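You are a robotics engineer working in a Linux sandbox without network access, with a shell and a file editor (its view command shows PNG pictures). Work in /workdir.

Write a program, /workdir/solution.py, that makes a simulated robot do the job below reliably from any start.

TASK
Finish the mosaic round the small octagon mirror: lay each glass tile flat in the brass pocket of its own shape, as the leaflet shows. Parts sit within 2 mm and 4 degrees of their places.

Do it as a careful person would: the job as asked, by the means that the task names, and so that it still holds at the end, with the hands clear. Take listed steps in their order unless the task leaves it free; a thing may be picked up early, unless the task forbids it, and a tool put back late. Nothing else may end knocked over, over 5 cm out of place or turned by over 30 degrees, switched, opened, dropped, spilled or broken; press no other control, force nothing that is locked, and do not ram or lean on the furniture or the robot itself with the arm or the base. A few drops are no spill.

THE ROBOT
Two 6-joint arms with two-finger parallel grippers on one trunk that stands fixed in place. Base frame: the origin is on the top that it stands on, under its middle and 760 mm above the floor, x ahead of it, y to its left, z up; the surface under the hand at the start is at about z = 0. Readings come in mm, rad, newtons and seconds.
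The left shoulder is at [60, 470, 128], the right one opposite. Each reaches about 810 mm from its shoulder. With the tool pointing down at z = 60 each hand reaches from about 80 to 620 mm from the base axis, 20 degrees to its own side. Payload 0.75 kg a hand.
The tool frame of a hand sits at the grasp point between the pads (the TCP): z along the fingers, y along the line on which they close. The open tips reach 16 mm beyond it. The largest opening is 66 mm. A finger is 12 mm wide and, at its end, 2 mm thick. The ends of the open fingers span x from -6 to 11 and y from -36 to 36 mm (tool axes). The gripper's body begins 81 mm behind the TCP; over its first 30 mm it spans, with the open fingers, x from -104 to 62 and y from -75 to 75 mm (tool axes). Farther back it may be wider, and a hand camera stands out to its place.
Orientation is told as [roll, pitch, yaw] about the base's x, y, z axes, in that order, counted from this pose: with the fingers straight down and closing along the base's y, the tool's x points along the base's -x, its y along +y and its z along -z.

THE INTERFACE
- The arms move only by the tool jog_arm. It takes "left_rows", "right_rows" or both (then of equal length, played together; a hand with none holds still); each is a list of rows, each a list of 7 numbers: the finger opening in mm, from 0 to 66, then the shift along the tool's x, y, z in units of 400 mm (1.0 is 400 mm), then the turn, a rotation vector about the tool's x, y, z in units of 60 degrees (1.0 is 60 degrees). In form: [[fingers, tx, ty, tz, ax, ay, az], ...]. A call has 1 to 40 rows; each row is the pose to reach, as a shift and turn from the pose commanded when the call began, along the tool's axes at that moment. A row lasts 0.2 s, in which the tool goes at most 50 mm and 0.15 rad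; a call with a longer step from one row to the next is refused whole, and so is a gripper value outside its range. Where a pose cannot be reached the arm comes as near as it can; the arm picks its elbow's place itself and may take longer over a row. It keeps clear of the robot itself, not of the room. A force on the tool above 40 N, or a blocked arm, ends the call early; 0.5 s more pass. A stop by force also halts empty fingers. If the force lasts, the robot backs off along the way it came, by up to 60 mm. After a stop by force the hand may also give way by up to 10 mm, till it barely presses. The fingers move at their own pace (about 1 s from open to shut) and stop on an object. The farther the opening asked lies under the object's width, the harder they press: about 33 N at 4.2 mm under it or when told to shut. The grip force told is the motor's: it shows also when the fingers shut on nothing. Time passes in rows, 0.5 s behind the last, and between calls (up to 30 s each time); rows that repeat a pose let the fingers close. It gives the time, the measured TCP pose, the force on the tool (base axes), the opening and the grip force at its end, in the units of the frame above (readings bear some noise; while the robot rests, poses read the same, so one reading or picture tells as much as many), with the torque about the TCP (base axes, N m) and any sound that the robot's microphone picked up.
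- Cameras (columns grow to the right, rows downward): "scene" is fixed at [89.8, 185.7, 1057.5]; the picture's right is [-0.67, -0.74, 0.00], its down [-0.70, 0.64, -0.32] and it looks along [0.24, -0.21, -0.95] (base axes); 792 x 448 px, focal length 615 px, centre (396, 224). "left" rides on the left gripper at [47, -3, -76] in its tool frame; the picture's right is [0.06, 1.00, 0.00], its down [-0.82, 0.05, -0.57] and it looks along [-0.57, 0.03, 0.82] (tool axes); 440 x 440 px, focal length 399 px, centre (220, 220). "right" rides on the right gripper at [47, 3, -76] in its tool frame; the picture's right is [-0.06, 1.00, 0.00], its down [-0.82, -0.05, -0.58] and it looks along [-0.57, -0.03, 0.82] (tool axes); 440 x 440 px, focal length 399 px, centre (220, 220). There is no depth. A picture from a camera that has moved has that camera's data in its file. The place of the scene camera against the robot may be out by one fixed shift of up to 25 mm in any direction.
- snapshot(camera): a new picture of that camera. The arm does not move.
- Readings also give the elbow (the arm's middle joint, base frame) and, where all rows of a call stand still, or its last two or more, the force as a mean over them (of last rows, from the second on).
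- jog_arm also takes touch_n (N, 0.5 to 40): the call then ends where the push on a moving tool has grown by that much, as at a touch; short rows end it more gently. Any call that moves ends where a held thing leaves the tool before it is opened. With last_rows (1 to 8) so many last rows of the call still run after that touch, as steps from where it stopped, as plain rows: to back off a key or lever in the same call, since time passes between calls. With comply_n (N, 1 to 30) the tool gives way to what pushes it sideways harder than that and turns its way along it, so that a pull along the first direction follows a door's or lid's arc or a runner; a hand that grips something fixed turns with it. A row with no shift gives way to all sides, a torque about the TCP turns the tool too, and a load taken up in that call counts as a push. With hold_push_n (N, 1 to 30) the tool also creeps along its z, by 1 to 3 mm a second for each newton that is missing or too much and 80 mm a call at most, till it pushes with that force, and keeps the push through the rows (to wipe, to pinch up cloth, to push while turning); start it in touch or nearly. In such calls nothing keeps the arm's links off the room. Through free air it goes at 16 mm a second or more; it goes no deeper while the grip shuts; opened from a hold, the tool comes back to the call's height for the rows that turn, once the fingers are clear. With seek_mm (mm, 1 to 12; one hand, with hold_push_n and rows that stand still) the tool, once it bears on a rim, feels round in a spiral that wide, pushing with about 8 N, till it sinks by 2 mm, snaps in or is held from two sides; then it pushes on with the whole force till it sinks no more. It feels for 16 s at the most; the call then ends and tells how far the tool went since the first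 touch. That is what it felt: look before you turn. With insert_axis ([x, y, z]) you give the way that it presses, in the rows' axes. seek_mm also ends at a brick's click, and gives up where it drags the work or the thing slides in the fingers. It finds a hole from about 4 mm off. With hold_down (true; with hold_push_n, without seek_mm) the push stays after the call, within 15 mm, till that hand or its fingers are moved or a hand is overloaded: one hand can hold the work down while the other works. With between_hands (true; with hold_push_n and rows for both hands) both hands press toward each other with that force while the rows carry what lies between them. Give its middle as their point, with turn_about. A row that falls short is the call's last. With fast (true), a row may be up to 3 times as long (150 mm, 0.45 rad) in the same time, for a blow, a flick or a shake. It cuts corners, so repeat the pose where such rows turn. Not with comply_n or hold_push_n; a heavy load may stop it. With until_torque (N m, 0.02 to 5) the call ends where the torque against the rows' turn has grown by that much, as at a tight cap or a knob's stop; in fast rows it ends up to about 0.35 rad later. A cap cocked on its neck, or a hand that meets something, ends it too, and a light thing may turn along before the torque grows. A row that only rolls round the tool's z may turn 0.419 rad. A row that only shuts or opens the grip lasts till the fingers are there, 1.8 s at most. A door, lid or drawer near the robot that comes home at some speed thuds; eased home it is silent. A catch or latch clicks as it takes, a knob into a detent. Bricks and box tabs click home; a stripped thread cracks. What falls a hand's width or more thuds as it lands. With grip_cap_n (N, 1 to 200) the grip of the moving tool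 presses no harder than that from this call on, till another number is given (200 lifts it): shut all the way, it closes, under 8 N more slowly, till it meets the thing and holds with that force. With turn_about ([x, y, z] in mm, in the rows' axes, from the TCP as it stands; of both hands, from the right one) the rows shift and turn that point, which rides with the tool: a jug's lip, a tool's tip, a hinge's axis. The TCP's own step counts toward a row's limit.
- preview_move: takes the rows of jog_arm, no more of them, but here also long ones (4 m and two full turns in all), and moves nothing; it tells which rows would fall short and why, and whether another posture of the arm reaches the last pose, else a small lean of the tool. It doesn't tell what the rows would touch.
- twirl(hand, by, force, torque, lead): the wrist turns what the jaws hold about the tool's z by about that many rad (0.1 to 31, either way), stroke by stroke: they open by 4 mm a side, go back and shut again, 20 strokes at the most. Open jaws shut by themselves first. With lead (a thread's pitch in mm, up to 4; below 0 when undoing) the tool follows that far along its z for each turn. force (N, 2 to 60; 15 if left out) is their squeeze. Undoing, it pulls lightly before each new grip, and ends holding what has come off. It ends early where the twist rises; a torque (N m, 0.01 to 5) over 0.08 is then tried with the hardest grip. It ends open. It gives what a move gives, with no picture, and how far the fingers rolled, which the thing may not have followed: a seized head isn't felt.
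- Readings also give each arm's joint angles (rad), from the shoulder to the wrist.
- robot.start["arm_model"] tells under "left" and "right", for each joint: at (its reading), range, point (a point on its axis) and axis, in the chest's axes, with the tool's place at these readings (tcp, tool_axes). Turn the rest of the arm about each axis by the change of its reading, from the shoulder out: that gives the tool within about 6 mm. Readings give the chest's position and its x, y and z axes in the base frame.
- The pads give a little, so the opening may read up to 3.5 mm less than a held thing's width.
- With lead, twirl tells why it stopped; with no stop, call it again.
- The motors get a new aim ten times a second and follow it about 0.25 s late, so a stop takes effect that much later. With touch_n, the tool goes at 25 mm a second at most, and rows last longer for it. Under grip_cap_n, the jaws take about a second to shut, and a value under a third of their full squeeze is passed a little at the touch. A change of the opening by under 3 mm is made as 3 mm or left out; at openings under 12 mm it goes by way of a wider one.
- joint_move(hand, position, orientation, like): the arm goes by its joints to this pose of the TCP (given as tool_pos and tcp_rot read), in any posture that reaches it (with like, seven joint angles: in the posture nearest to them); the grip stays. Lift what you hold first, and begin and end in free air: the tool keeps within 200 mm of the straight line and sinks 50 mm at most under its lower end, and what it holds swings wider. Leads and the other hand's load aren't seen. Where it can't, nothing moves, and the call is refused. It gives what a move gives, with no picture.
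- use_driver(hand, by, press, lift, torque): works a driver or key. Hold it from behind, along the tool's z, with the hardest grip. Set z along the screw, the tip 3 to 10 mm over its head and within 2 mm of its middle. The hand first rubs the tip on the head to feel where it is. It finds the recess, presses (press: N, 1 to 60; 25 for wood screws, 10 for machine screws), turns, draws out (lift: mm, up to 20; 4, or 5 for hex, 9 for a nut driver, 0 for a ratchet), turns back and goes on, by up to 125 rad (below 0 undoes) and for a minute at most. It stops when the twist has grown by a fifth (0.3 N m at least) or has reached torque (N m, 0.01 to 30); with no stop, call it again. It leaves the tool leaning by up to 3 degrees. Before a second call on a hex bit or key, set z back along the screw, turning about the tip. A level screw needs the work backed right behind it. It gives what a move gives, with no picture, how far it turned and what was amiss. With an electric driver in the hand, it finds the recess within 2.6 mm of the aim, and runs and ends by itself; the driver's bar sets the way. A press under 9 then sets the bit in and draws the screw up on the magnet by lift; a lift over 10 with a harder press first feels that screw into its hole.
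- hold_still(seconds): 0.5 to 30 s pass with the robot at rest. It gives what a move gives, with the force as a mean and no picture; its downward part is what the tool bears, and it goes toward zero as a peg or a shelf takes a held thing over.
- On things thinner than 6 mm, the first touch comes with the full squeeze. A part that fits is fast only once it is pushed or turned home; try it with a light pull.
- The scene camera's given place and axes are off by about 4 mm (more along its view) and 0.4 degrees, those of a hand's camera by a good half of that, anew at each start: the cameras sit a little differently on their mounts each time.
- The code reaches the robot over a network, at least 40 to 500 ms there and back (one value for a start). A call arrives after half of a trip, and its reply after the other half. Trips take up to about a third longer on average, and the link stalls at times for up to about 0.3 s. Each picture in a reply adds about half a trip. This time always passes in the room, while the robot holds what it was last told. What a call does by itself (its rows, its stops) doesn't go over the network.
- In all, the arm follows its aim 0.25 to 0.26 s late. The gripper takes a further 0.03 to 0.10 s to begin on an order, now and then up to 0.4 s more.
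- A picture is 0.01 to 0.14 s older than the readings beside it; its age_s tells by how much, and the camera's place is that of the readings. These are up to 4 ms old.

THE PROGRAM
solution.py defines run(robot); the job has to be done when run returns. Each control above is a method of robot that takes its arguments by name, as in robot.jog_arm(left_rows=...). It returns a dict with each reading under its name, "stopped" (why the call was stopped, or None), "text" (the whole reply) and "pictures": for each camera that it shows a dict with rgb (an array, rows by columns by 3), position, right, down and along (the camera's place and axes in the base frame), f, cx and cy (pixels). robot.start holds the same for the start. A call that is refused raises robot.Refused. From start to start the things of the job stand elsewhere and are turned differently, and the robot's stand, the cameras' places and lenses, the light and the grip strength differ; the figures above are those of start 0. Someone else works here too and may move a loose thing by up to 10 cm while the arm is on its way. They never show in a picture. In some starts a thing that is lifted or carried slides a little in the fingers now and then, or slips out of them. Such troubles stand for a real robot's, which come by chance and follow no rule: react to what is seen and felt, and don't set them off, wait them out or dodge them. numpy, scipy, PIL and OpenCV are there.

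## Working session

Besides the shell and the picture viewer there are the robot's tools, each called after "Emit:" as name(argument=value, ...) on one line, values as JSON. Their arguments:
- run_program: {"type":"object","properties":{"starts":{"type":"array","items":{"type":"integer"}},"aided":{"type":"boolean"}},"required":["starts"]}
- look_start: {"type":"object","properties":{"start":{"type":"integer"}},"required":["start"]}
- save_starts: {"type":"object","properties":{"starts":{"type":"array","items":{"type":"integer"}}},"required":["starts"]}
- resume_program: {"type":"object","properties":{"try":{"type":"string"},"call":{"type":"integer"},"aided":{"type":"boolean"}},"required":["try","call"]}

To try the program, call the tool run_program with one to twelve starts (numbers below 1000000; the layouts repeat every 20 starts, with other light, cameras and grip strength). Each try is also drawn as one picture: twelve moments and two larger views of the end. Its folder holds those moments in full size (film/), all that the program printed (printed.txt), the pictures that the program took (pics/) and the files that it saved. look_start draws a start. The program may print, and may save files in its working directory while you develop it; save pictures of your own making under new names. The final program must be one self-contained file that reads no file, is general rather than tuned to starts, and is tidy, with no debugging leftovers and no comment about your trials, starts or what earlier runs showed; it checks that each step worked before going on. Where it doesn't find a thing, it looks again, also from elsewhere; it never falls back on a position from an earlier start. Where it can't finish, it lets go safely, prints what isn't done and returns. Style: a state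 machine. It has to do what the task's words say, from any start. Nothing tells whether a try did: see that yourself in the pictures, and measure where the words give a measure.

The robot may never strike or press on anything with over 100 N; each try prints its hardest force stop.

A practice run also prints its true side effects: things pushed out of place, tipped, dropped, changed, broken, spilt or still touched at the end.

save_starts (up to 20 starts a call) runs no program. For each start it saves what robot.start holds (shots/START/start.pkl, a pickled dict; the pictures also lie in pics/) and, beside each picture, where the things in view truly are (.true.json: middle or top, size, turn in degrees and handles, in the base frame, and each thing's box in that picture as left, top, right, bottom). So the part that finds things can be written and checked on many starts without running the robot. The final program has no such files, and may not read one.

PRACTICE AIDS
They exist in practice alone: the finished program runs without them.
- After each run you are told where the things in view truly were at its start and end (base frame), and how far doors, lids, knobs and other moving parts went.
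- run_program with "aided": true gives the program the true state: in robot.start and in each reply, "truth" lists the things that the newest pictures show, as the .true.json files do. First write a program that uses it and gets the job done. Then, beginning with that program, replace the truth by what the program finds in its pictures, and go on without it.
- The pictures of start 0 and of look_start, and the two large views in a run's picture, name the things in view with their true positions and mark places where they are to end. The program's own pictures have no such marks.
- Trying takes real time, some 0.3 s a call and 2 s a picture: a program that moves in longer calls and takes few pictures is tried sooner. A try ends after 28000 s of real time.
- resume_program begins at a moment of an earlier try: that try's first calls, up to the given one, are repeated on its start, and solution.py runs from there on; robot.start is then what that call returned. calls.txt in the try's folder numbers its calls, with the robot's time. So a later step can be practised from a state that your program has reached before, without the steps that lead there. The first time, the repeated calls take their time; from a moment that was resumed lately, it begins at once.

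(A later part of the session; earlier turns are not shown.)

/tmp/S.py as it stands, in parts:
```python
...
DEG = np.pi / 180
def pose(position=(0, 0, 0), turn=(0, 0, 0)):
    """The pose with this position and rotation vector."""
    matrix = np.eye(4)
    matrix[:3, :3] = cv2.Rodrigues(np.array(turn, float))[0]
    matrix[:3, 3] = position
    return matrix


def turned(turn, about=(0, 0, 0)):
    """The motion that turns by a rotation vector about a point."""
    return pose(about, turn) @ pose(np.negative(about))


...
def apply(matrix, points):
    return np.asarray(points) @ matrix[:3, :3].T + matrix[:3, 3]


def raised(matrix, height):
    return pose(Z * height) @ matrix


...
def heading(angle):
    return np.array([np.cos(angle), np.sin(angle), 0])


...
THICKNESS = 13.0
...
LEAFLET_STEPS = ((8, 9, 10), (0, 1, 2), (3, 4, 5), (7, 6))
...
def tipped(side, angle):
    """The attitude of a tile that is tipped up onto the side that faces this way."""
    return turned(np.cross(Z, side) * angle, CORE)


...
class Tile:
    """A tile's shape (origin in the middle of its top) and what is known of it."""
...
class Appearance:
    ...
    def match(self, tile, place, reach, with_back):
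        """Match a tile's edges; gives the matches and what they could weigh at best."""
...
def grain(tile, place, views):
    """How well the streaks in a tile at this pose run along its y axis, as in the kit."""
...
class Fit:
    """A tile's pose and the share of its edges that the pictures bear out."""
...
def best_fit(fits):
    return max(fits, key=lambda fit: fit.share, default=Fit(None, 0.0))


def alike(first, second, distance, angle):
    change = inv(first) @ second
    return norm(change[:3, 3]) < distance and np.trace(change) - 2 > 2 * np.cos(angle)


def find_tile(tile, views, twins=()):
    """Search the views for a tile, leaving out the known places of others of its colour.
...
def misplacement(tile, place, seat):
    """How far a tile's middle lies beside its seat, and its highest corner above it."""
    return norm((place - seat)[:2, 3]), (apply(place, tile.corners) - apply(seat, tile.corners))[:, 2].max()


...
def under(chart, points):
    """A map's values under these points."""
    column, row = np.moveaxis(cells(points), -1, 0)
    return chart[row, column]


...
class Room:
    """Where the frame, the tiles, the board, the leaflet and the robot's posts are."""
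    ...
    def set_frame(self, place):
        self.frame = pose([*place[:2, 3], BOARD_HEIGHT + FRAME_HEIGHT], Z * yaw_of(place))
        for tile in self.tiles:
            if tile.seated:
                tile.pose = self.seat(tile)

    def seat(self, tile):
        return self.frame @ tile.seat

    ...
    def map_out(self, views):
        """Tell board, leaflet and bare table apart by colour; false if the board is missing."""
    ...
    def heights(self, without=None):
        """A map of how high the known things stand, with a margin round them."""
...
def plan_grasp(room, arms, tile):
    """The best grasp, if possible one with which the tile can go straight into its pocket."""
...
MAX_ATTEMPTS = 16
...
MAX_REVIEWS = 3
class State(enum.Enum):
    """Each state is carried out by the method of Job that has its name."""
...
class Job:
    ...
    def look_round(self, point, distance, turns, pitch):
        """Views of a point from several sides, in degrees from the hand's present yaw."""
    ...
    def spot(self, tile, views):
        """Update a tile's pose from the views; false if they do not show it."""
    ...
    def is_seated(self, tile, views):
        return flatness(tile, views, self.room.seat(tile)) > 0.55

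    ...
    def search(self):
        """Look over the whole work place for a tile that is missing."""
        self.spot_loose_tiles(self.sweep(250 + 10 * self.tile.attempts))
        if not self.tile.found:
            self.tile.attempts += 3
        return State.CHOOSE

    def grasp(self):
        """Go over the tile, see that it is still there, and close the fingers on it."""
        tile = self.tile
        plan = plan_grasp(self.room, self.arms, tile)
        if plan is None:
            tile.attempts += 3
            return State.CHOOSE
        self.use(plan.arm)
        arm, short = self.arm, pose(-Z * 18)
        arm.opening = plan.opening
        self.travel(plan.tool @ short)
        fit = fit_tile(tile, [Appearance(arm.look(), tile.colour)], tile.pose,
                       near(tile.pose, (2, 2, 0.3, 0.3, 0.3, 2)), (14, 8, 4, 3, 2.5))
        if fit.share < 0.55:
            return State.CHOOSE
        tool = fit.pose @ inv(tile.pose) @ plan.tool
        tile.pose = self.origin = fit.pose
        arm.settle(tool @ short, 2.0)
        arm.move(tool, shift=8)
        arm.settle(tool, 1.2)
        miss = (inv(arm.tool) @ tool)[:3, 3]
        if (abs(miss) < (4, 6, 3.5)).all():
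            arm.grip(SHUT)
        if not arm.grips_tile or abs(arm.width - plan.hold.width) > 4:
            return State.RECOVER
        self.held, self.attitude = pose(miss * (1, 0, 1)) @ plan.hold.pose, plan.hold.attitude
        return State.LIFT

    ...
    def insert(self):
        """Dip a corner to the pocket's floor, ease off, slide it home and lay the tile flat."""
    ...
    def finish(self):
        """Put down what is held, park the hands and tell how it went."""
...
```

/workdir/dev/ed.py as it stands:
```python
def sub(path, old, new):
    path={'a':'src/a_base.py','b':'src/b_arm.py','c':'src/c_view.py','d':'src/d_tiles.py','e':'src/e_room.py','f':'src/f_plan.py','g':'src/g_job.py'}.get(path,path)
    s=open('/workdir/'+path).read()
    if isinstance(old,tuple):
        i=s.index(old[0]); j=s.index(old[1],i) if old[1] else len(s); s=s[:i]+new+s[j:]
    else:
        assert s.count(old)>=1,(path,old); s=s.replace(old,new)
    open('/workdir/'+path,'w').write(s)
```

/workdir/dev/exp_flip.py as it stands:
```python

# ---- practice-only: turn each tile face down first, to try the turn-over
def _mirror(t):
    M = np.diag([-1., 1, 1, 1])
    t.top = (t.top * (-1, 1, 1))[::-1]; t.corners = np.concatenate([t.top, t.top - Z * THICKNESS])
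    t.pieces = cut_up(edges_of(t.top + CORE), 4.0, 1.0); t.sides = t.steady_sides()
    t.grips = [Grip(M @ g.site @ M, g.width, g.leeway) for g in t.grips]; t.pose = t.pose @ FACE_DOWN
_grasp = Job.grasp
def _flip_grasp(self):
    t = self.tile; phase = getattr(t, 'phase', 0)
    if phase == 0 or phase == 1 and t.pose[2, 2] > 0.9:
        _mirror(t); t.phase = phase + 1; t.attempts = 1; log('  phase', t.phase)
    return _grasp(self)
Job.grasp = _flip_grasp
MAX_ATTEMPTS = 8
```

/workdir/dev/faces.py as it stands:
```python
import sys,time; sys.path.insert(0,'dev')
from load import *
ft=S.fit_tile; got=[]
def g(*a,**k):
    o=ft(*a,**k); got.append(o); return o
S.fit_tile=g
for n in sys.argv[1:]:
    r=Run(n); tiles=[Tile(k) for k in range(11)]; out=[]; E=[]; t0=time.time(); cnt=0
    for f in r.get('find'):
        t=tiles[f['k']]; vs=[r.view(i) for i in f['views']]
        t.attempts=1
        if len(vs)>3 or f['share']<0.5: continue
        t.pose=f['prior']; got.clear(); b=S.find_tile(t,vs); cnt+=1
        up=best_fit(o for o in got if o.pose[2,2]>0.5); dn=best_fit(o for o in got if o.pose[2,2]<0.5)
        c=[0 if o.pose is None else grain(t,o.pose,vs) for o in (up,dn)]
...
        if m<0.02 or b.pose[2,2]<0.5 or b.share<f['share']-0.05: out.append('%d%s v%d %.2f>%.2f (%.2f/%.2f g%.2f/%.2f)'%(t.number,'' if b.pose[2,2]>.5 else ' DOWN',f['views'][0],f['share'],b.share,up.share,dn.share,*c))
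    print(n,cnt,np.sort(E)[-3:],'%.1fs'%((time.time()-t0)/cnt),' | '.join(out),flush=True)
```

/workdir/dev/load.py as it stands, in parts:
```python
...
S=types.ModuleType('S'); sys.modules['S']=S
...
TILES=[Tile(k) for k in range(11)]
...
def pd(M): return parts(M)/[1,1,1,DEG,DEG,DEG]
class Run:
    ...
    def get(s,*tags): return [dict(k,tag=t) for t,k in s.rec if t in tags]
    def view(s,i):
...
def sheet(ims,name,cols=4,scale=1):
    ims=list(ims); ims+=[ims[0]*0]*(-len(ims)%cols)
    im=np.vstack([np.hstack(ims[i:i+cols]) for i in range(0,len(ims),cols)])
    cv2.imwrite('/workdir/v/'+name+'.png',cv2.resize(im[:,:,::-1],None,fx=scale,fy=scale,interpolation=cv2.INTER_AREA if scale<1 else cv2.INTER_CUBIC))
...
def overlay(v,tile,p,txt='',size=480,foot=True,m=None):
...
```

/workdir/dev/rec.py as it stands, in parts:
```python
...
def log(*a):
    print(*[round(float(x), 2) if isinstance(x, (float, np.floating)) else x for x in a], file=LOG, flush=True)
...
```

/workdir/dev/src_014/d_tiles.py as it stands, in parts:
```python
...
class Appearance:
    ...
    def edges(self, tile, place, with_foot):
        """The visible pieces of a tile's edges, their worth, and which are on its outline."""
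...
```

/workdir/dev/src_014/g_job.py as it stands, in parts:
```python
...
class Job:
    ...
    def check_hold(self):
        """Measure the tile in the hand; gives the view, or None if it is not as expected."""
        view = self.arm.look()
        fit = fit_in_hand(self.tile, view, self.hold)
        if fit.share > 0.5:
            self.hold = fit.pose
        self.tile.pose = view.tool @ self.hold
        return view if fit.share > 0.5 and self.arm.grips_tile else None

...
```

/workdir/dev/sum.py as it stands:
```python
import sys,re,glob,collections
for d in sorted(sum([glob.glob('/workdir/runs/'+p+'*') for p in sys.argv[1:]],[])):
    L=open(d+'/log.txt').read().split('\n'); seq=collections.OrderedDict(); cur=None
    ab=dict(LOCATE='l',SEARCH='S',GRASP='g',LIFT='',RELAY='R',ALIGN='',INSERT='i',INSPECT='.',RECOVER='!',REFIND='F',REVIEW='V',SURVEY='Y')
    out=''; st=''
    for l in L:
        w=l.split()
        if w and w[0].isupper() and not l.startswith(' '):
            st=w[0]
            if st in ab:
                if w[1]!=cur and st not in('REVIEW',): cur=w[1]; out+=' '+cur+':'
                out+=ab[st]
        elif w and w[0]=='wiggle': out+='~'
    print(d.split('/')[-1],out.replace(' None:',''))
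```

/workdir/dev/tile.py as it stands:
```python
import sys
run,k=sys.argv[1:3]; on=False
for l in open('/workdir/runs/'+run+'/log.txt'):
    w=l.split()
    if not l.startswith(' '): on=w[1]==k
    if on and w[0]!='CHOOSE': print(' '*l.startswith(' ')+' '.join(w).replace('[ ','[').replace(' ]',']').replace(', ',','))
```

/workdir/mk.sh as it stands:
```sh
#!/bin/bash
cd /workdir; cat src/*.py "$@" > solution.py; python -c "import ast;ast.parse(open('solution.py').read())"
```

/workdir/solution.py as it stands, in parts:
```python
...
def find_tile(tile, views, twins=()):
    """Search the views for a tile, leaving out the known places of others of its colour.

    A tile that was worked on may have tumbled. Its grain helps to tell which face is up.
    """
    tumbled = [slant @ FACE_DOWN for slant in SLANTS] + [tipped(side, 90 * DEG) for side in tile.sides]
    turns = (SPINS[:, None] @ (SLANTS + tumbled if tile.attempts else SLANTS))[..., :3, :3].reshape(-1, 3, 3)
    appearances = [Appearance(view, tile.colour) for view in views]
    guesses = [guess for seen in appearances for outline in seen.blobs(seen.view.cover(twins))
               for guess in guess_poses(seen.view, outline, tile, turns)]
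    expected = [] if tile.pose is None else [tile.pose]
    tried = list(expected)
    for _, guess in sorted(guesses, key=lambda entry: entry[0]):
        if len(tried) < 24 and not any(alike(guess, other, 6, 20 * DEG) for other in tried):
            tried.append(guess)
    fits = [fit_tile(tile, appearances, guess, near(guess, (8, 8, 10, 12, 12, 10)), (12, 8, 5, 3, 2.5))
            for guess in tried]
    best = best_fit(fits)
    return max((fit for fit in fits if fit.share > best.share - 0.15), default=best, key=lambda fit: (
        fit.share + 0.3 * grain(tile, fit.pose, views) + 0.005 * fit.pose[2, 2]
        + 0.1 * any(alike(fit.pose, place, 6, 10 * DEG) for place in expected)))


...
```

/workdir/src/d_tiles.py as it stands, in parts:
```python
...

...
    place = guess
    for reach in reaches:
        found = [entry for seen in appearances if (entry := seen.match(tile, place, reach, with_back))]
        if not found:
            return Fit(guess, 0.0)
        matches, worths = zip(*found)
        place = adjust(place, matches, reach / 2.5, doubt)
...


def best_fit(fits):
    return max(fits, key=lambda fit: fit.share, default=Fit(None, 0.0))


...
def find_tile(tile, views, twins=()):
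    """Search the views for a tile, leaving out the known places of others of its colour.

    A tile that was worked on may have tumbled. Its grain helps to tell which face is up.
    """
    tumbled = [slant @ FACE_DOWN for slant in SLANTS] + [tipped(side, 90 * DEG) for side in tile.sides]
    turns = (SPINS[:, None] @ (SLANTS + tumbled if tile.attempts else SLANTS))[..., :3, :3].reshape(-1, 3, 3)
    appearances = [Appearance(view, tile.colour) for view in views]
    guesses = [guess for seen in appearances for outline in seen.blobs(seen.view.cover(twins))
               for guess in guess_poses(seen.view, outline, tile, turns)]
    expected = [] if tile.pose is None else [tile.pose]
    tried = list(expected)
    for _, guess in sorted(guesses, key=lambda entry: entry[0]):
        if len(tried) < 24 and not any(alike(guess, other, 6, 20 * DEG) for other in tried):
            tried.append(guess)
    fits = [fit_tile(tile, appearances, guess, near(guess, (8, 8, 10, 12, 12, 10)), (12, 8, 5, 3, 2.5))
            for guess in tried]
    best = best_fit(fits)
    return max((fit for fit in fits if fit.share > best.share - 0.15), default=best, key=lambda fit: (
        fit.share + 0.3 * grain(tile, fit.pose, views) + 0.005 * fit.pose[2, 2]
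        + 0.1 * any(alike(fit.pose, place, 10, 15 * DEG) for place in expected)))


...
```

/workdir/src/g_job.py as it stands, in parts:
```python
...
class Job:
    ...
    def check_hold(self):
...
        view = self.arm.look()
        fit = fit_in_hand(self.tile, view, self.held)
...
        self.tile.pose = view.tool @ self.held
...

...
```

View /workdir/v/edge.png

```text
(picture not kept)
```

```bash
cd /workdir && cat > /tmp/e.py <<'E'
import sys; sys.path.insert(0,'dev')
from ed import sub
sub('d',('''def fit_tile(''','''    place = guess
    for reach in reaches:
        found = [entry'''),'''def fit_tile(tile, appearances, guess, doubt, reaches, with_back=True):
    """Fit a tile's edges. Less is asked of a standing tile, which mirrors the table."""
''')
sub('d',('''    tolerance = 1.7 - 0.5''','def best_fit'),'''    level = abs(place[2, 2])
    hits = sum(match.hits(place, 1.7 - 0.5 * level) for match in matches)
    return Fit(place, hits / (sum(worths) * (0.8 + 0.2 * level) + 2))


''')
sub('d','alike(fit.pose, place, 6, 10 * DEG)','alike(fit.pose, place, 10, 15 * DEG)')
sub('g','''        if fit.share > 0.5:
            self.held = fit.pose
''','''        measured = fit.share > 0.5 and view.width > 2 * THICKNESS
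        if measured:
            self.held = fit.pose
''')
sub('g','return view if fit.share > 0.5 and self.arm.grips_tile else None','return view if measured else None')
sub('g','"""Measure the tile in the hand; gives the view, or None if it is not as expected."""','"""Measure a tile that is held by its edges; gives the view, or None if that fails."""')
sub('dev/faces.py',('        if t.grain is None:','        if len(vs)>3'),'        t.attempts=1\n')
sub('dev/faces.py','grain(t,o.pose,vs)@t.grain','grain(t,o.pose,vs)')
sub('dev/faces.py',('        m=up.share',' or b.pose'),'        ed=best_fit(o for o in got if abs(o.pose[2,2])<0.5); E.append(ed.share); m=up.share-dn.share+.01+.3*(c[0]-c[1])\n        if m<0.02')
sub('dev/faces.py','out=[];','out=[]; E=[];')
sub('dev/faces.py',"print(n,cnt,","print(n,cnt,np.sort(E)[-3:],")
E
python /tmp/e.py
(python dev/faces.py 014_start70 014_start67 014_start68 014_start69 012_start60 011_start46 011_start59 > /tmp/f1.txt 2>&1 &
python dev/faces.py 006_start46 012_start62 012_start64 012_start65 010_start41 010_start46 010_start59 > /tmp/f2.txt 2>&1; wait); cat /tmp/f1.txt /tmp/f2.txt | cut -c1-500 | head -30; ./mk.sh dev/rec.py dev/exp_flip.py
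```

```text
014_start70 20 [0.   0.   0.41] 1.4s 4 DOWN v118 0.82>0.96 (0.82/0.96 g0.15/1.03) | 4 DOWN v123 0.69>0.88 (0.72/0.88 g0.05/1.10) | 4 DOWN v125 0.82>0.95 (0.81/0.95 g0.04/1.06) | 4 DOWN v128 0.77>0.90 (0.77/0.90 g0.07/1.11) | 4 DOWN v131 0.65>0.87 (0.67/0.87 g0.01/1.12) | 4 DOWN v133 0.89>0.95 (0.88/0.95 g0.04/1.10) | 4 DOWN v136 0.71>0.89 (0.75/0.89 g0.02/1.10)
014_start67 12 [0.   0.   0.39] 1.5s 
014_start68 13 [0.   0.   0.46] 1.5s 
014_start69 13 [0.   0.48 0.49] 1.3s 4 DOWN v117 0.83>0.81 (0.51/0.81 g0.77/0.12)
012_start60 12 [0.   0.   0.54] 1.5s 5 v133 0.83>0.81 (0.81/0.81 g0.60/0.58)
011_start46 12 [0. 0. 0.] 1.5s 
011_start59 17 [0. 0. 0.] 1.5s 
006_start46 65 [0.62 0.67 0.69] 1.4s 10 DOWN v237 0.59>0.78 (0.62/0.78 g0.96/0.99) | 10 DOWN v239 0.70>0.89 (0.68/0.89 g0.88/0.96)
012_start62 14 [0.   0.26 0.45] 1.6s 5 v138 0.92>0.93 (0.93/0.91 g0.71/0.73)
012_start64 19 [0. 0. 0.] 1.4s 
012_start65 14 [0. 0. 0.] 1.0s 
010_start41 12 [0.   0.   0.28] 0.8s 
010_start46 13 [0. 0. 0.] 0.8s 
010_start59 19 [0. 0. 0.] 0.7s 
```

```bash
cd /workdir && cat > /tmp/c.py <<'E'
import sys,copy; sys.path.insert(0,'dev')
from load import *
ft=S.fit_tile; got=[]
def g(*a,**k):
    o=ft(*a,**k); got.append((a[2],o)); return o
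S.fit_tile=g
r=Run('014_start69'); ims=[]
for f in r.get('find'):
    if f['views'][0]==117:
        vs=[r.view(i) for i in f['views']]; t=TILES[4]; t.attempts=1; t.pose=f['prior']; a=S.find_tile(t,vs)
        print(pd(f['pose']))
        for q,o in got[:10]: print(pd(q).round(),pd(o.pose).round(1),round(o.share,2))
        for p in (f['pose'],a.pose,got[0][1].pose):
            for v in vs: ims.append(overlay(v,t,p,v.index,260))
sheet(ims,'edge',6,1)
E
python /tmp/c.py | head -20
```

```text
[ 460.52 -277.87   21.1     4.3    -5.45 -147.69]
[ 446. -347.   21.   -1.   -0. -145.] [ 445.8 -347.4   21.4   -0.9   -0.1 -144.8] 0.0
[ 448. -282.   23.  -34.    0. -141.] [ 448.  -282.    18.9  -43.7    8.9 -141.9] 0.24
[ 457. -278.   16.  -52.   -5. -137.] [ 461.7 -277.9   20.5  -19.1    2.9 -147.4] 0.51
[ 445. -284.   31.  -34.    0. -141.] [ 447.3 -282.3   19.7  -46.     5.1 -140.3] 0.28
[ 456. -281.   13.  -12.  -12. -149.] [ 457.4 -278.7   19.4    0.9   -4.1 -148.2] 0.51
[ 442. -283.   11.   -8. -154.    9.] [ 445.6 -281.7    5.9  -14.8 -155.9   17.4] 0.33
[ 443. -285.   31.  -58.   27.   99.] [ 443.8 -280.8   35.6  -58.1   29.4  106.6] 0.22
[ 447. -283.   22.  -58.   27.   99.] [ 448.4 -278.9   23.5  -56.4   26.5  106.5] 0.17
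[ 452. -281.    0.   -9. -168.    9.] [ 456.3 -277.3    8.2  -11.  -177.4  -13.1] 0.42
[ 454. -280.   24.  -52.   -5. -137.] [ 455.4 -279.9   21.1  -54.8    7.3 -138.4] 0.37
```

View /workdir/v/edge.png

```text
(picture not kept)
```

```bash
cd /workdir && cat > /tmp/e.py <<'E'
import sys; sys.path.insert(0,'dev')
from ed import sub
sub('g',('''        if self.spot(tile, self.look_round(point, 210''','''    def search('''),'''        if not self.spot(tile, self.look_round(point, 210, (0, 80), 5)):
            nearby = self.spot(tile, self.look_round(point, 330, (0, 70, 140), 22))
            return State.CHOOSE if nearby else State.SEARCH
        if norm(tile.pose[:2, 3] - point[:2]) > 25:
            return State.CHOOSE
        beside, above = misplacement(tile, tile.pose, self.room.seat(tile))
        return State.INSPECT if beside < 1.8 and above < 1.5 else State.GRASP

''')
sub('g','"""Measure the tile from two sides, or else look for it round its last place."""','"""Measure the tile from two sides; if it has moved, find it and look again."""')
sub('d','''    expected = [] if tile.pose is None else [tile.pose]
    tried = list(expected)
''','''    tried = [] if tile.pose is None else [tile.pose]
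    expected = [place for place in tried if place[2, 2] > -0.5]
''')
E
python /tmp/e.py; ./mk.sh dev/rec.py dev/exp_flip.py
```

```text
(no output)
```

Emit:
run_program(starts=[70,13], aided=true)

```text
start 70: the program ran to its end; ended at 2380 s after 1452 calls; force stops 0; side effects: none; picture: runs/016_start70/film.png
truly, at the start (base frame, mm): small octagon mirror middle [323.0, 47.0, 18.0], turned -91.0 degrees; blue glass tile middle [470.0, -156.0, 16.0], turned -99.0 degrees; yellow glass tile middle [369.0, 348.0, 16.0], turned 148.0 degrees; teal glass tile middle [274.0, -341.0, 16.0], turned 80.0 degrees; purple glass tile middle [373.0, 440.0, 16.0], turned -84.0 degrees; white glass tile middle [242.0, -164.0, 16.0], turned 23.0 degrees; green glass tile middle [495.0, 424.0, 16.0], turned 18.0 degrees; blue glass tile middle [342.0, 256.0, 16.0], turned -102.0 degrees; yellow glass tile middle [468.0, -231.0, 16.0], turned 128.0 degrees; purple glass tile middle [436.0, 227.0, 16.0], turned -33.0 degrees; teal glass tile middle [467.0, -58.0, 16.0], turned -151.0 degrees; green glass tile middle [176.0, 262.0, 16.0], turned 95.0 degrees; mosaic work board middle [335.0, 47.0, 5.0], turned -91.0 degrees; leaflet middle [630.0, 50.0, 133.0], turned -90.0 degrees
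truly, at the end (base frame, mm): small octagon mirror middle [323.0, 46.0, 18.0], turned -91.0 degrees; blue glass tile middle [337.0, -29.0, 30.0], turned -91.0 degrees; yellow glass tile middle [376.0, -16.0, 30.0], turned -91.0 degrees; teal glass tile middle [392.0, 31.0, 30.0], turned -91.0 degrees; purple glass tile middle [89.0, 150.0, 17.0], turned 89.0 degrees; white glass tile middle [363.0, 118.0, 30.0], turned -91.0 degrees; green glass tile middle [312.0, 127.0, 30.0], turned -91.0 degrees; blue glass tile middle [265.0, 117.0, 30.0], turned -91.0 degrees; yellow glass tile middle [241.0, 79.0, 30.0], turned -92.0 degrees; purple glass tile middle [234.0, 44.0, 30.0], turned -91.0 degrees; teal glass tile middle [93.0, -237.0, 7.0], turned -94.0 degrees; green glass tile middle [277.0, -27.0, 30.0], turned -91.0 degrees; laptop middle [422.0, -654.0, 8.0], turned -78.0 degrees; laptop lid middle [568.0, -623.0, 120.0], turned to 110.1 degrees (shut 0.0, open 125.0); mosaic work board middle [335.0, 47.0, 5.0], turned -91.0 degrees
truly, parts that move: laptop lid turns from 0 (shut) to 125 (open) degrees: 110.1 at the start, 110.1 to 110.1 on the way, 110.1 at the end; iron heat dial turns from 0 (shut) to 270 (open) degrees: 0 at the start, 0 to 0 on the way, 0 at the end
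Stopped in LIFT: stopped in row 6 (right hand): the held thing left the tool; the commanded pose is now the measured one
Stopped in LIFT: stopped in row 6 (left hand): the held thing left the tool; the commanded pose is now the measured one
Stopped in LIFT: stopped in row 5 (left hand): the held thing left the tool; the commanded pose is now the measured one
Stopped in LIFT: stopped in row 5 (right hand): the held thing left the tool; the commanded pose is now the measured one
Stopped in RELAY: stopped in row 7 (right hand): the held thing left the tool; the commanded pose is now the measured one
Stopped in RELAY: stopped in row 11 (right hand): the held thing left the tool; the commanded pose is now the measured one
Not laid: purple tile 1, teal tile 7.
cpu 242

start 13: the program ran to its end; ended at 2609 s after 1393 calls; force stops 0; side effects: none; picture: runs/016_start13/film.png
truly, at the start (base frame, mm): small octagon mirror middle [338.0, 0.0, 18.0], turned -90.0 degrees; blue glass tile middle [341.0, -168.0, 16.0], turned -50.0 degrees; yellow glass tile middle [504.0, 388.0, 16.0], turned 51.0 degrees; teal glass tile middle [252.0, -389.0, 16.0], turned 66.0 degrees; purple glass tile middle [413.0, 226.0, 16.0], turned -82.0 degrees; white glass tile middle [144.0, -141.0, 7.0], turned 88.0 degrees; green glass tile middle [346.0, 411.0, 16.0], turned 176.0 degrees; blue glass tile middle [317.0, 201.0, 16.0], turned 120.0 degrees; purple glass tile middle [495.0, 130.0, 16.0], turned 168.0 degrees; teal glass tile middle [484.0, -102.0, 16.0], turned -150.0 degrees; green glass tile middle [159.0, -14.0, 11.0], turned -13.0 degrees; mosaic work board middle [350.0, 0.0, 5.0], turned -90.0 degrees; leaflet middle [630.0, 0.0, 133.0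], turned -90.0 degrees
truly, at the end (base frame, mm): small octagon mirror middle [338.0, 0.0, 18.0], turned -90.0 degrees; blue glass tile middle [353.0, -74.0, 30.0], turned -90.0 degrees; yellow glass tile middle [392.0, -61.0, 30.0], turned -90.0 degrees; teal glass tile middle [407.0, -14.0, 30.0], turned -90.0 degrees; purple glass tile middle [402.0, 37.0, 30.0], turned -90.0 degrees; white glass tile middle [377.0, 72.0, 30.0], turned -89.0 degrees; green glass tile middle [327.0, 81.0, 30.0], turned -90.0 degrees; blue glass tile middle [279.0, 71.0, 30.0], turned -90.0 degrees; yellow glass tile middle [255.0, 33.0, 30.0], turned -90.0 degrees; purple glass tile middle [249.0, -3.0, 30.0], turned -90.0 degrees; teal glass tile middle [260.0, -43.0, 30.0], turned -90.0 degrees; green glass tile middle [293.0, -75.0, 30.0], turned -89.0 degrees; laptop middle [422.0, -704.0, 8.0], turned -78.0 degrees; laptop lid middle [568.0, -673.0, 120.0], turned to 110.1 degrees (shut 0.0, open 125.0); mosaic work board middle [350.0, 0.0, 5.0], turned -90.0 degrees; rust skirt middle [434.0, 770.0, 9.0], its own corners (two of the hem, then the upper outer ends) [[221.0, 1014.0, 5.0], [221.0, 527.0, 1.0], [659.0, 595.0, 5.0], [660.0, 944.0, 6.0]], the middle of its top edge [659.0, 780.0, 3.0], 100% lying open
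truly, parts that move: laptop lid turns from 0 (shut) to 125 (open) degrees: 110.1 at the start, 110.1 to 110.1 on the way, 110.1 at the end; lint roller's sticky roll turns from 0 (shut) to 360 (open) degrees: 0 at the start, 0 to 0 on the way, 0 at the end
Stopped in LIFT: stopped in row 6 (left hand): the held thing left the tool; the commanded pose is now the measured one
All tiles lie in their pockets.
cpu 238
```

```bash
cd /workdir; python dev/sum.py 016; for k in 0 6; do python dev/tile.py 016_start70 $k | grep -v "miss\|LIFT\|frame\|^GRASP\|^RELAY" | sed 's/ t [0-9.]* w [0-9.]*//; s/ F \[.*//' | cut -c1-100 | head -56; done
```

```text
016_start13 Y 8:lgRlgRlgRlgRlgi. 9:lgRlgRlgRlgRlgRlglgRlgRlgRlgi. 10:lgRlgRlgRlgRlgi. 0:lgRlgRlgRlgRlgi. 1:lgRlgRlgRlgRlgiii. 2:lgRlgRlgRlgRlgi. 3:lgRlg!lgRlgRlgRlgRllgi. 4:lgRlgRlgRlgRlgi. 5:lgRllgRlgRlgRlgi. 7:lgRlgRlgRlgRlgi. 6:lgRlgRlgRlgRlgii.V
016_start70 Y 8:lgRlgRlgRlgRlgi. 9:lgllgRlgRlgRlgRlgRlgi. 10:lgRlgRllgRlgRlgi. 0:lgRlglglglglglglg 1:lgRlgRlg!lgRllgRlgRlgRlgi. 2:lgRlgRlgRlg!lgRlgRlgi. 3:lgRlgRllgRlgRlgi. 4:lgRlgRlgRlgRlgRlgRlgi. 5:lg!lgRlglgRlgRlgRlgRlgRlgi. 7:lgRlgRllgRlg!lgRlgiii. 6:lgR!llgR!llgRlgRV
LOCATE 0 right v 138
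 find 0 0.93 [374.2 441.7 21.1 1.2 0.9 6.1] ([373.0,440.0,16.0],-84.0,0)
 phase 1
 plan 44.28 left [384.8 428.4 26.5 14.4 39.8 -37.] pitch 40.0 att -0.0 w 52.19 66.0
 there 0.91 [-0.2 0. -0.1 0.2 -0.1 0.1]
 hand 0.89 [0.6 0.1 -0.9 -0.1 1. -0.2] w 51.1
 relay [83.5 150. 18.2 -91.1 -51.7 90.7]
 hand 0.59 [0. 0.1 -0.3 0. -1.2 0.3] w 51.1
LOCATE 0 left v 143
 find 0 0.78 [82.3 149.4 18.3 -92. -51.9 90.5] ([89.0,150.0,17.0],89.0,90)
 plan 8.11 left [88.5 146.9 40.6 0.3 -0.8 -90.4] pitch 90.0 att 0.64 w 13.0 29.0
 there 0.51 [0.3 0.8 -0.4 0.3 0.5 -1.9]
LOCATE 0 left v 146
 find 0 0.94 [82.2 149.4 18.2 -90. -52.3 90.2] ([89.0,150.0,17.0],89.0,90)
 plan 8.08 left [88.8 146.5 40.3 0.6 1.1 -90.4] pitch 90.0 att 0.64 w 13.0 29.0
 there 0.54 [0.7 1.4 0.1 0.2 0.3 -1.9]
LOCATE 0 left v 149
 find 0 0.97 [82.2 149.5 18.5 -90. -52.9 89.9] ([89.0,150.0,17.0],89.0,90)
 plan 8.19 left [88.7 146.4 40.6 1.1 1.1 -90.2] pitch 90.0 att 0.64 w 13.0 29.0
 there 0.51 [0.7 1.1 -0.3 0.3 0.4 -1.8]
LOCATE 0 left v 152
 find 0 0.96 [82.2 149.4 18.5 -89.9 -52.7 90.] ([89.0,150.0,17.0],89.0,90)
 plan 8.14 left [88.7 146.4 40.6 0.9 1.2 -90.3] pitch 90.0 att 0.64 w 13.0 29.0
 there 0.52 [0.6 1.8 -0.1 0.2 0.4 -1.7]
LOCATE 0 left v 155
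 find 0 0.83 [82.1 149.6 18.6 -90.2 -52.3 90.1] ([89.0,150.0,17.0],89.0,90)
 plan 8.12 left [88.7 146.6 40.7 0.7 1. -90.4] pitch 90.0 att 0.64 w 13.0 29.0
 there 0.52 [0.3 2. -0.1 0.2 0.4 -1.6]
LOCATE 0 left v 158
 find 0 0.93 [82.2 149.4 18.3 -90. -52.5 90.1] ([89.0,150.0,17.0],89.0,90)
 plan 8.12 left [88.8 146.4 40.4 0.8 1.1 -90.3] pitch 90.0 att 0.64 w 13.0 29.0
 there 0.52 [0.5 0.5 -0.2 0.3 0.4 -1.5]
LOCATE 0 left v 161
 find 0 0.96 [82.3 149.4 18. -89.9 -52.7 90.] ([89.0,150.0,17.0],89.0,90)
 plan 8.12 left [88.9 146.3 40.1 0.9 1.3 -90.3] pitch 90.0 att 0.64 w 13.0 29.0
 there 0.48 [0.5 0.2 -0.1 0.2 0.4 -1.8]
LOCATE 6 right v 406
 find 6 0.97 [467.4 -53.1 22.1 -0.4 -0.3 -61.5] ([467.0,-58.0,16.0],-151.0,0)
 phase 1
 plan 45.66 right [462.5 -70.6 28.1 36.7 27.1 -101.7] pitch 40.0 att 0.0 w 42.6 58.6
 there 0.91 [0.5 0.5 0.1 -0. 0.1 -0.2]
 hand 0.87 [-0.3 -0.2 -0.2 -0.2 0.7 0.1] w 41.3
 relay [215.7 -243.1 30.5 -36.2 93.2 -76.6]
 odd 2250.1 {'stopped': 'stopped in row 7 (right hand): the held thing left the tool; the commanded 
RECOVER 6 right v 410
LOCATE 6 right v 410
 find 6 0.93 [422.7 -120.3 9. -77.2 -161.5 2.4] ([422.0,-124.0,16.0],-141.0,0)
LOCATE 6 right v 412
 find 6 0.93 [422.8 -119.7 8.8 -76.5 -162.3 1.1] ([422.0,-124.0,16.0],-141.0,0)
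 plan 45.14 right [421.6 -137.7 27.8 32.3 30.4 -91.5] pitch 40.0 att 0.0 w 42.6 58.6
 there 0.91 [0.4 0.4 -0.2 -0.1 -0.1 -0.1]
 hand 0.86 [0.7 -0.3 -0.3 -0.2 0.7 -0.5] w 41.3
 relay [215.7 -243.1 30.5 -36.2 93.2 -76.6]
 odd 2286.0 {'stopped': 'stopped in row 11 (right hand): the held thing left the tool; the commanded
RECOVER 6 right v 416
LOCATE 6 right v 416
 find 6 0.96 [352.1 -196.5 9.3 28.1 -177. -0.8] ([354.0,-199.0,16.0],-72.0,0)
LOCATE 6 right v 418
 find 6 0.97 [352.6 -196.1 9.1 28.6 -177.5 0.2] ([354.0,-199.0,16.0],-72.0,0)
 plan 41.42 right [350.9 -194.8 28. -52.7 12.8 145.2] pitch 40.0 att 0.0 w 42.6 58.6
 there 0.91 [0.3 -0.1 0.5 -0.2 0.1 0.3]
 hand 0.95 [-0.3 -0.2 -1.3 0.7 1. -1.4] w 41.7
 relay [212.4 -246. 31.9 92.5 -13.1 46.7]
 hand 0.59 [0.5 -0.1 -0.8 -0. -0.8 -0.3] w 41.7
LOCATE 6 right v 423
 find 6 0.96 [213.9 -245.6 32.5 92.8 -13.3 47.3] ([210.0,-242.0,30.0],22.0,90)
 plan 8.0 right [213.6 -238.8 57. 0.3 -0.5 22.2] pitch 90.0 att 0.64 w 13.0 29.0
 there 0.99 [-0.7 -1. -0.2 -0. -0. 1.9]
 hand 0.91 [-0.4 -0.3 2.3 -0.1 2.3 0.2] w 12.5
 relay [86.9 -243.9 25.9 39.4 -30.8 0.]
 hand 0.47 [-0.9 -0.3 2.5 -0.1 -0.2 0.5] w 12.5
REVIEW 6 right v 428
 pocket 8 0.96 ([337.0,-29.0,30.0],-91.0,0)
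 pocket 9 0.96 ([376.0,-16.0,30.0],-91.0,0)
 pocket 10 0.86 ([392.0,31.0,30.0],-91.0,0)
 pocket 1 0.88 ([363.0,118.0,30.0],-91.0,0)
 pocket 2 0.97 ([312.0,127.0,30.0],-91.0,0)
 pocket 3 0.92 ([265.0,117.0,30.0],-91.0,0)
 pocket 4 0.91 ([241.0,79.0,30.0],-92.0,0)
 pocket 5 0.93 ([234.0,44.0,30.0],-91.0,0)
 pocket 7 0.93 ([277.0,-27.0,30.0],-91.0,0)
FINISH 6 left v 432
```

```bash
cd /workdir && cat > dev/flipsum.py <<'E'
import sys,re
for n in sys.argv[1:]:
    cur=None
    for l in open('/workdir/runs/%s/log.txt'%n):
        w=l.split()
        if w[0].isupper() and w[0] not in('CHOOSE',):
            if w[1]!=cur: cur=w[1]; print('\n'+cur+':',end=' ')
            st=w[0]
        elif cur=='None': continue
        elif w[0]=='find': print('f%s/%s'%(w[2][1:],w[-1].strip(')')),end=' ')
        elif w[0]=='phase': print('##',end=' ')
        elif w[0]=='plan' and len(w)>3: print('[a%s w%d]'%(w[-4],float(w[-2])),end=' ')
        elif w[0]=='there' and float(w[1])<.55: print('T'+w[1],end=' ')
        elif w[0]=='odd' and 'left the' in l: print('DROP',end=' ')
E
python dev/flipsum.py 016_start13 016_start70 | sed 's/\.0 / /g' | grep -v "^None" | awk 'length>175 || /DROP/' | cut -c1-330
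```

```text
9: f.94/0 ## [a-1 w42] f.89/0 [a-1 w42] f.94/0 [a0 w42] f.11/90 [a0.64 w13] f.95/180 ## [a-1 w42] f.83/180 [a0 w42] T0.54 f.92/180 [a0 w42] f.02/90 [a0.64 w13] f.85/0 [a1 w42] f.95/0 [a1 w42] 
3: f.92/0 ## [a-1 w42] f.88/0 [a0 w42] DROP f.88/0 [a0 w42] f.96/90 [a0.64 w13] f.92/180 ## [a0 w42] f.78/90 [a0.64 w13] f.95/0 f.94/0 [a1 w42] 
0: f.93/0 ## [a-0 w52] f.78/90 [a0.64 w13] T0.51 f.94/90 [a0.64 w13] T0.54 f.97/90 [a0.64 w13] T0.51 f.96/90 [a0.64 w13] T0.52 f.83/90 [a0.64 w13] T0.52 f.93/90 [a0.64 w13] T0.52 f.96/90 [a0.64 w13] T0.48 
1: f.97/0 ## [a-1 w48] f.95/0 [a0 w42] f.96/90 [a0.64 w13] DROP f.74/90 [a0.64 w13] f.95/180 f.94/180 ## [a0 w42] f.04/90 [a0.64 w13] f.97/0 [a1 w42] f.86/0 [a1 w48] 
2: f.96/0 ## [a-0 w42] f.1/90 [a0.64 w13] f.95/180 ## [a-0 w42] f.06/90 [a0.64 w13] DROP f.95/180 [a0 w42] f.14/90 [a0.64 w13] f.95/0 [a1 w42] 
5: f.93/0 ## [a-1 w42] DROP f.91/0 [a-1 w42] f.88/0 [a0 w42] T0.54 f.9/0 [a0 w42] f.85/90 [a0.64 w13] f.94/180 ## [a-1 w42] f.92/180 [a0 w42] f.12/90 [a0.64 w13] f.85/0 [a1 w42] 
7: f.94/0 ## [a0 w53] f.18/90 [a0.64 w13] f.97/180 f.95/180 ## [a0 w52] f.89/90 [a0.64 w13] DROP f.01/90 [a0.64 w13] f.96/0 [a1 w53] 
6: f.97/0 ## [a0 w42] DROP f.93/0 f.93/0 [a0 w42] DROP f.96/0 f.97/0 [a0 w42] f.96/90 [a0.64 w13] 
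```

```bash
cd /workdir && python - <<'E'
import sys; sys.path.insert(0,'dev')
from ed import sub
sub('g','if fit.share < 0.55:','if fit.share < 0.35 + 0.17 * abs(fit.pose[2, 2]):')
E
cat > dev/landings.py <<'E'
import sys,time; sys.path.insert(0,'dev')
from load import *
r=Run('014_start70'); r.view(0); r.view(20); arms=list(r.arms.values())
rng=np.random.default_rng(0); order=[n for s in LEAFLET_STEPS for n in s]
tiles=[Tile(j) for j in order]; room=Room(arms,tiles); room.set_frame(r.cal['frame']); room.map_out([r.view(i) for i in range(34)])
for kind in sys.argv[1:]:
    res=[]
    for n in range(66):
        i=n%11; t=tiles[i]
        for j,o in enumerate(tiles): o.seated=j<i; o.pose=None
        room.set_frame(room.frame)
        out=heading(rng.integers(8)*45*DEG); al=np.cross(Z,out); R=turned(Z*rng.uniform(0,6.3))
        if kind=='wall': p=pose(out*(112+rng.uniform(0,20)-(apply(R,t.top)@out).min())+al*rng.uniform(-45,45)+Z*(22-27.5))@R
        if kind=='lean':
            a=rng.uniform(22,45)*DEG; R=tipped(out,a)@R; c=apply(R,t.corners); lo=c[c[:,2].argmin()]
            p=pose(out*(109+18.5/np.tan(a))+al*rng.uniform(-35,35)-Z*18.5-lo)@R
        if kind=='inside':
            while 1:
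                p=pose([*rng.uniform(-40,40,2),8.5])@R
                if max((apply(p,t.top)@heading(k*45*DEG)).max() for k in range(8))<55: break
        if kind=='ring':
            h=room.heights(); p=pose(heading(rng.uniform(0,6.3))*rng.uniform(40,100))@R
            p=raised(p,under(h,apply(room.frame@p,np.r_[t.top,t.top*.5])).max()-27.5+13)
        t.pose=room.frame@p; g=plan_grasp(room,arms,t); res.append(np.inf if g is None else g.cost)
    res=np.array(res); print(kind,'none %.2f'%np.isinf(res).mean(),'>24 %.2f'%(res>24).mean(),flush=True)
E
(python dev/landings.py wall lean > /tmp/f1.txt 2>&1 & python dev/landings.py inside ring > /tmp/f2.txt 2>&1; wait); tail -n 4 /tmp/f1.txt /tmp/f2.txt
```

```text
==> /tmp/f1.txt <==
wall none 0.02 >24 0.05
lean none 0.02 >24 0.02

==> /tmp/f2.txt <==
inside none 0.00 >24 0.00
ring none 0.00 >24 0.00
```

```bash
cd /workdir && python - <<'E'
import sys; sys.path.insert(0,'dev')
from ed import sub
sub('g',('''        loose = [tile for tile in self.tiles if tile.seated and not''','''    def finish('''),'''        for tile in self.tiles:
            tile.seated = tile.seated and self.is_seated(tile, views)
            tile.attempts = min(tile.attempts, MAX_ATTEMPTS // 2)
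        done = all(tile.seated for tile in self.tiles)
        return State.FINISH if done or self.reviews >= MAX_REVIEWS else State.CHOOSE

''')
E
./mk.sh dev/rec.py; cp -r src dev/src_017
```

```text
(no output)
```

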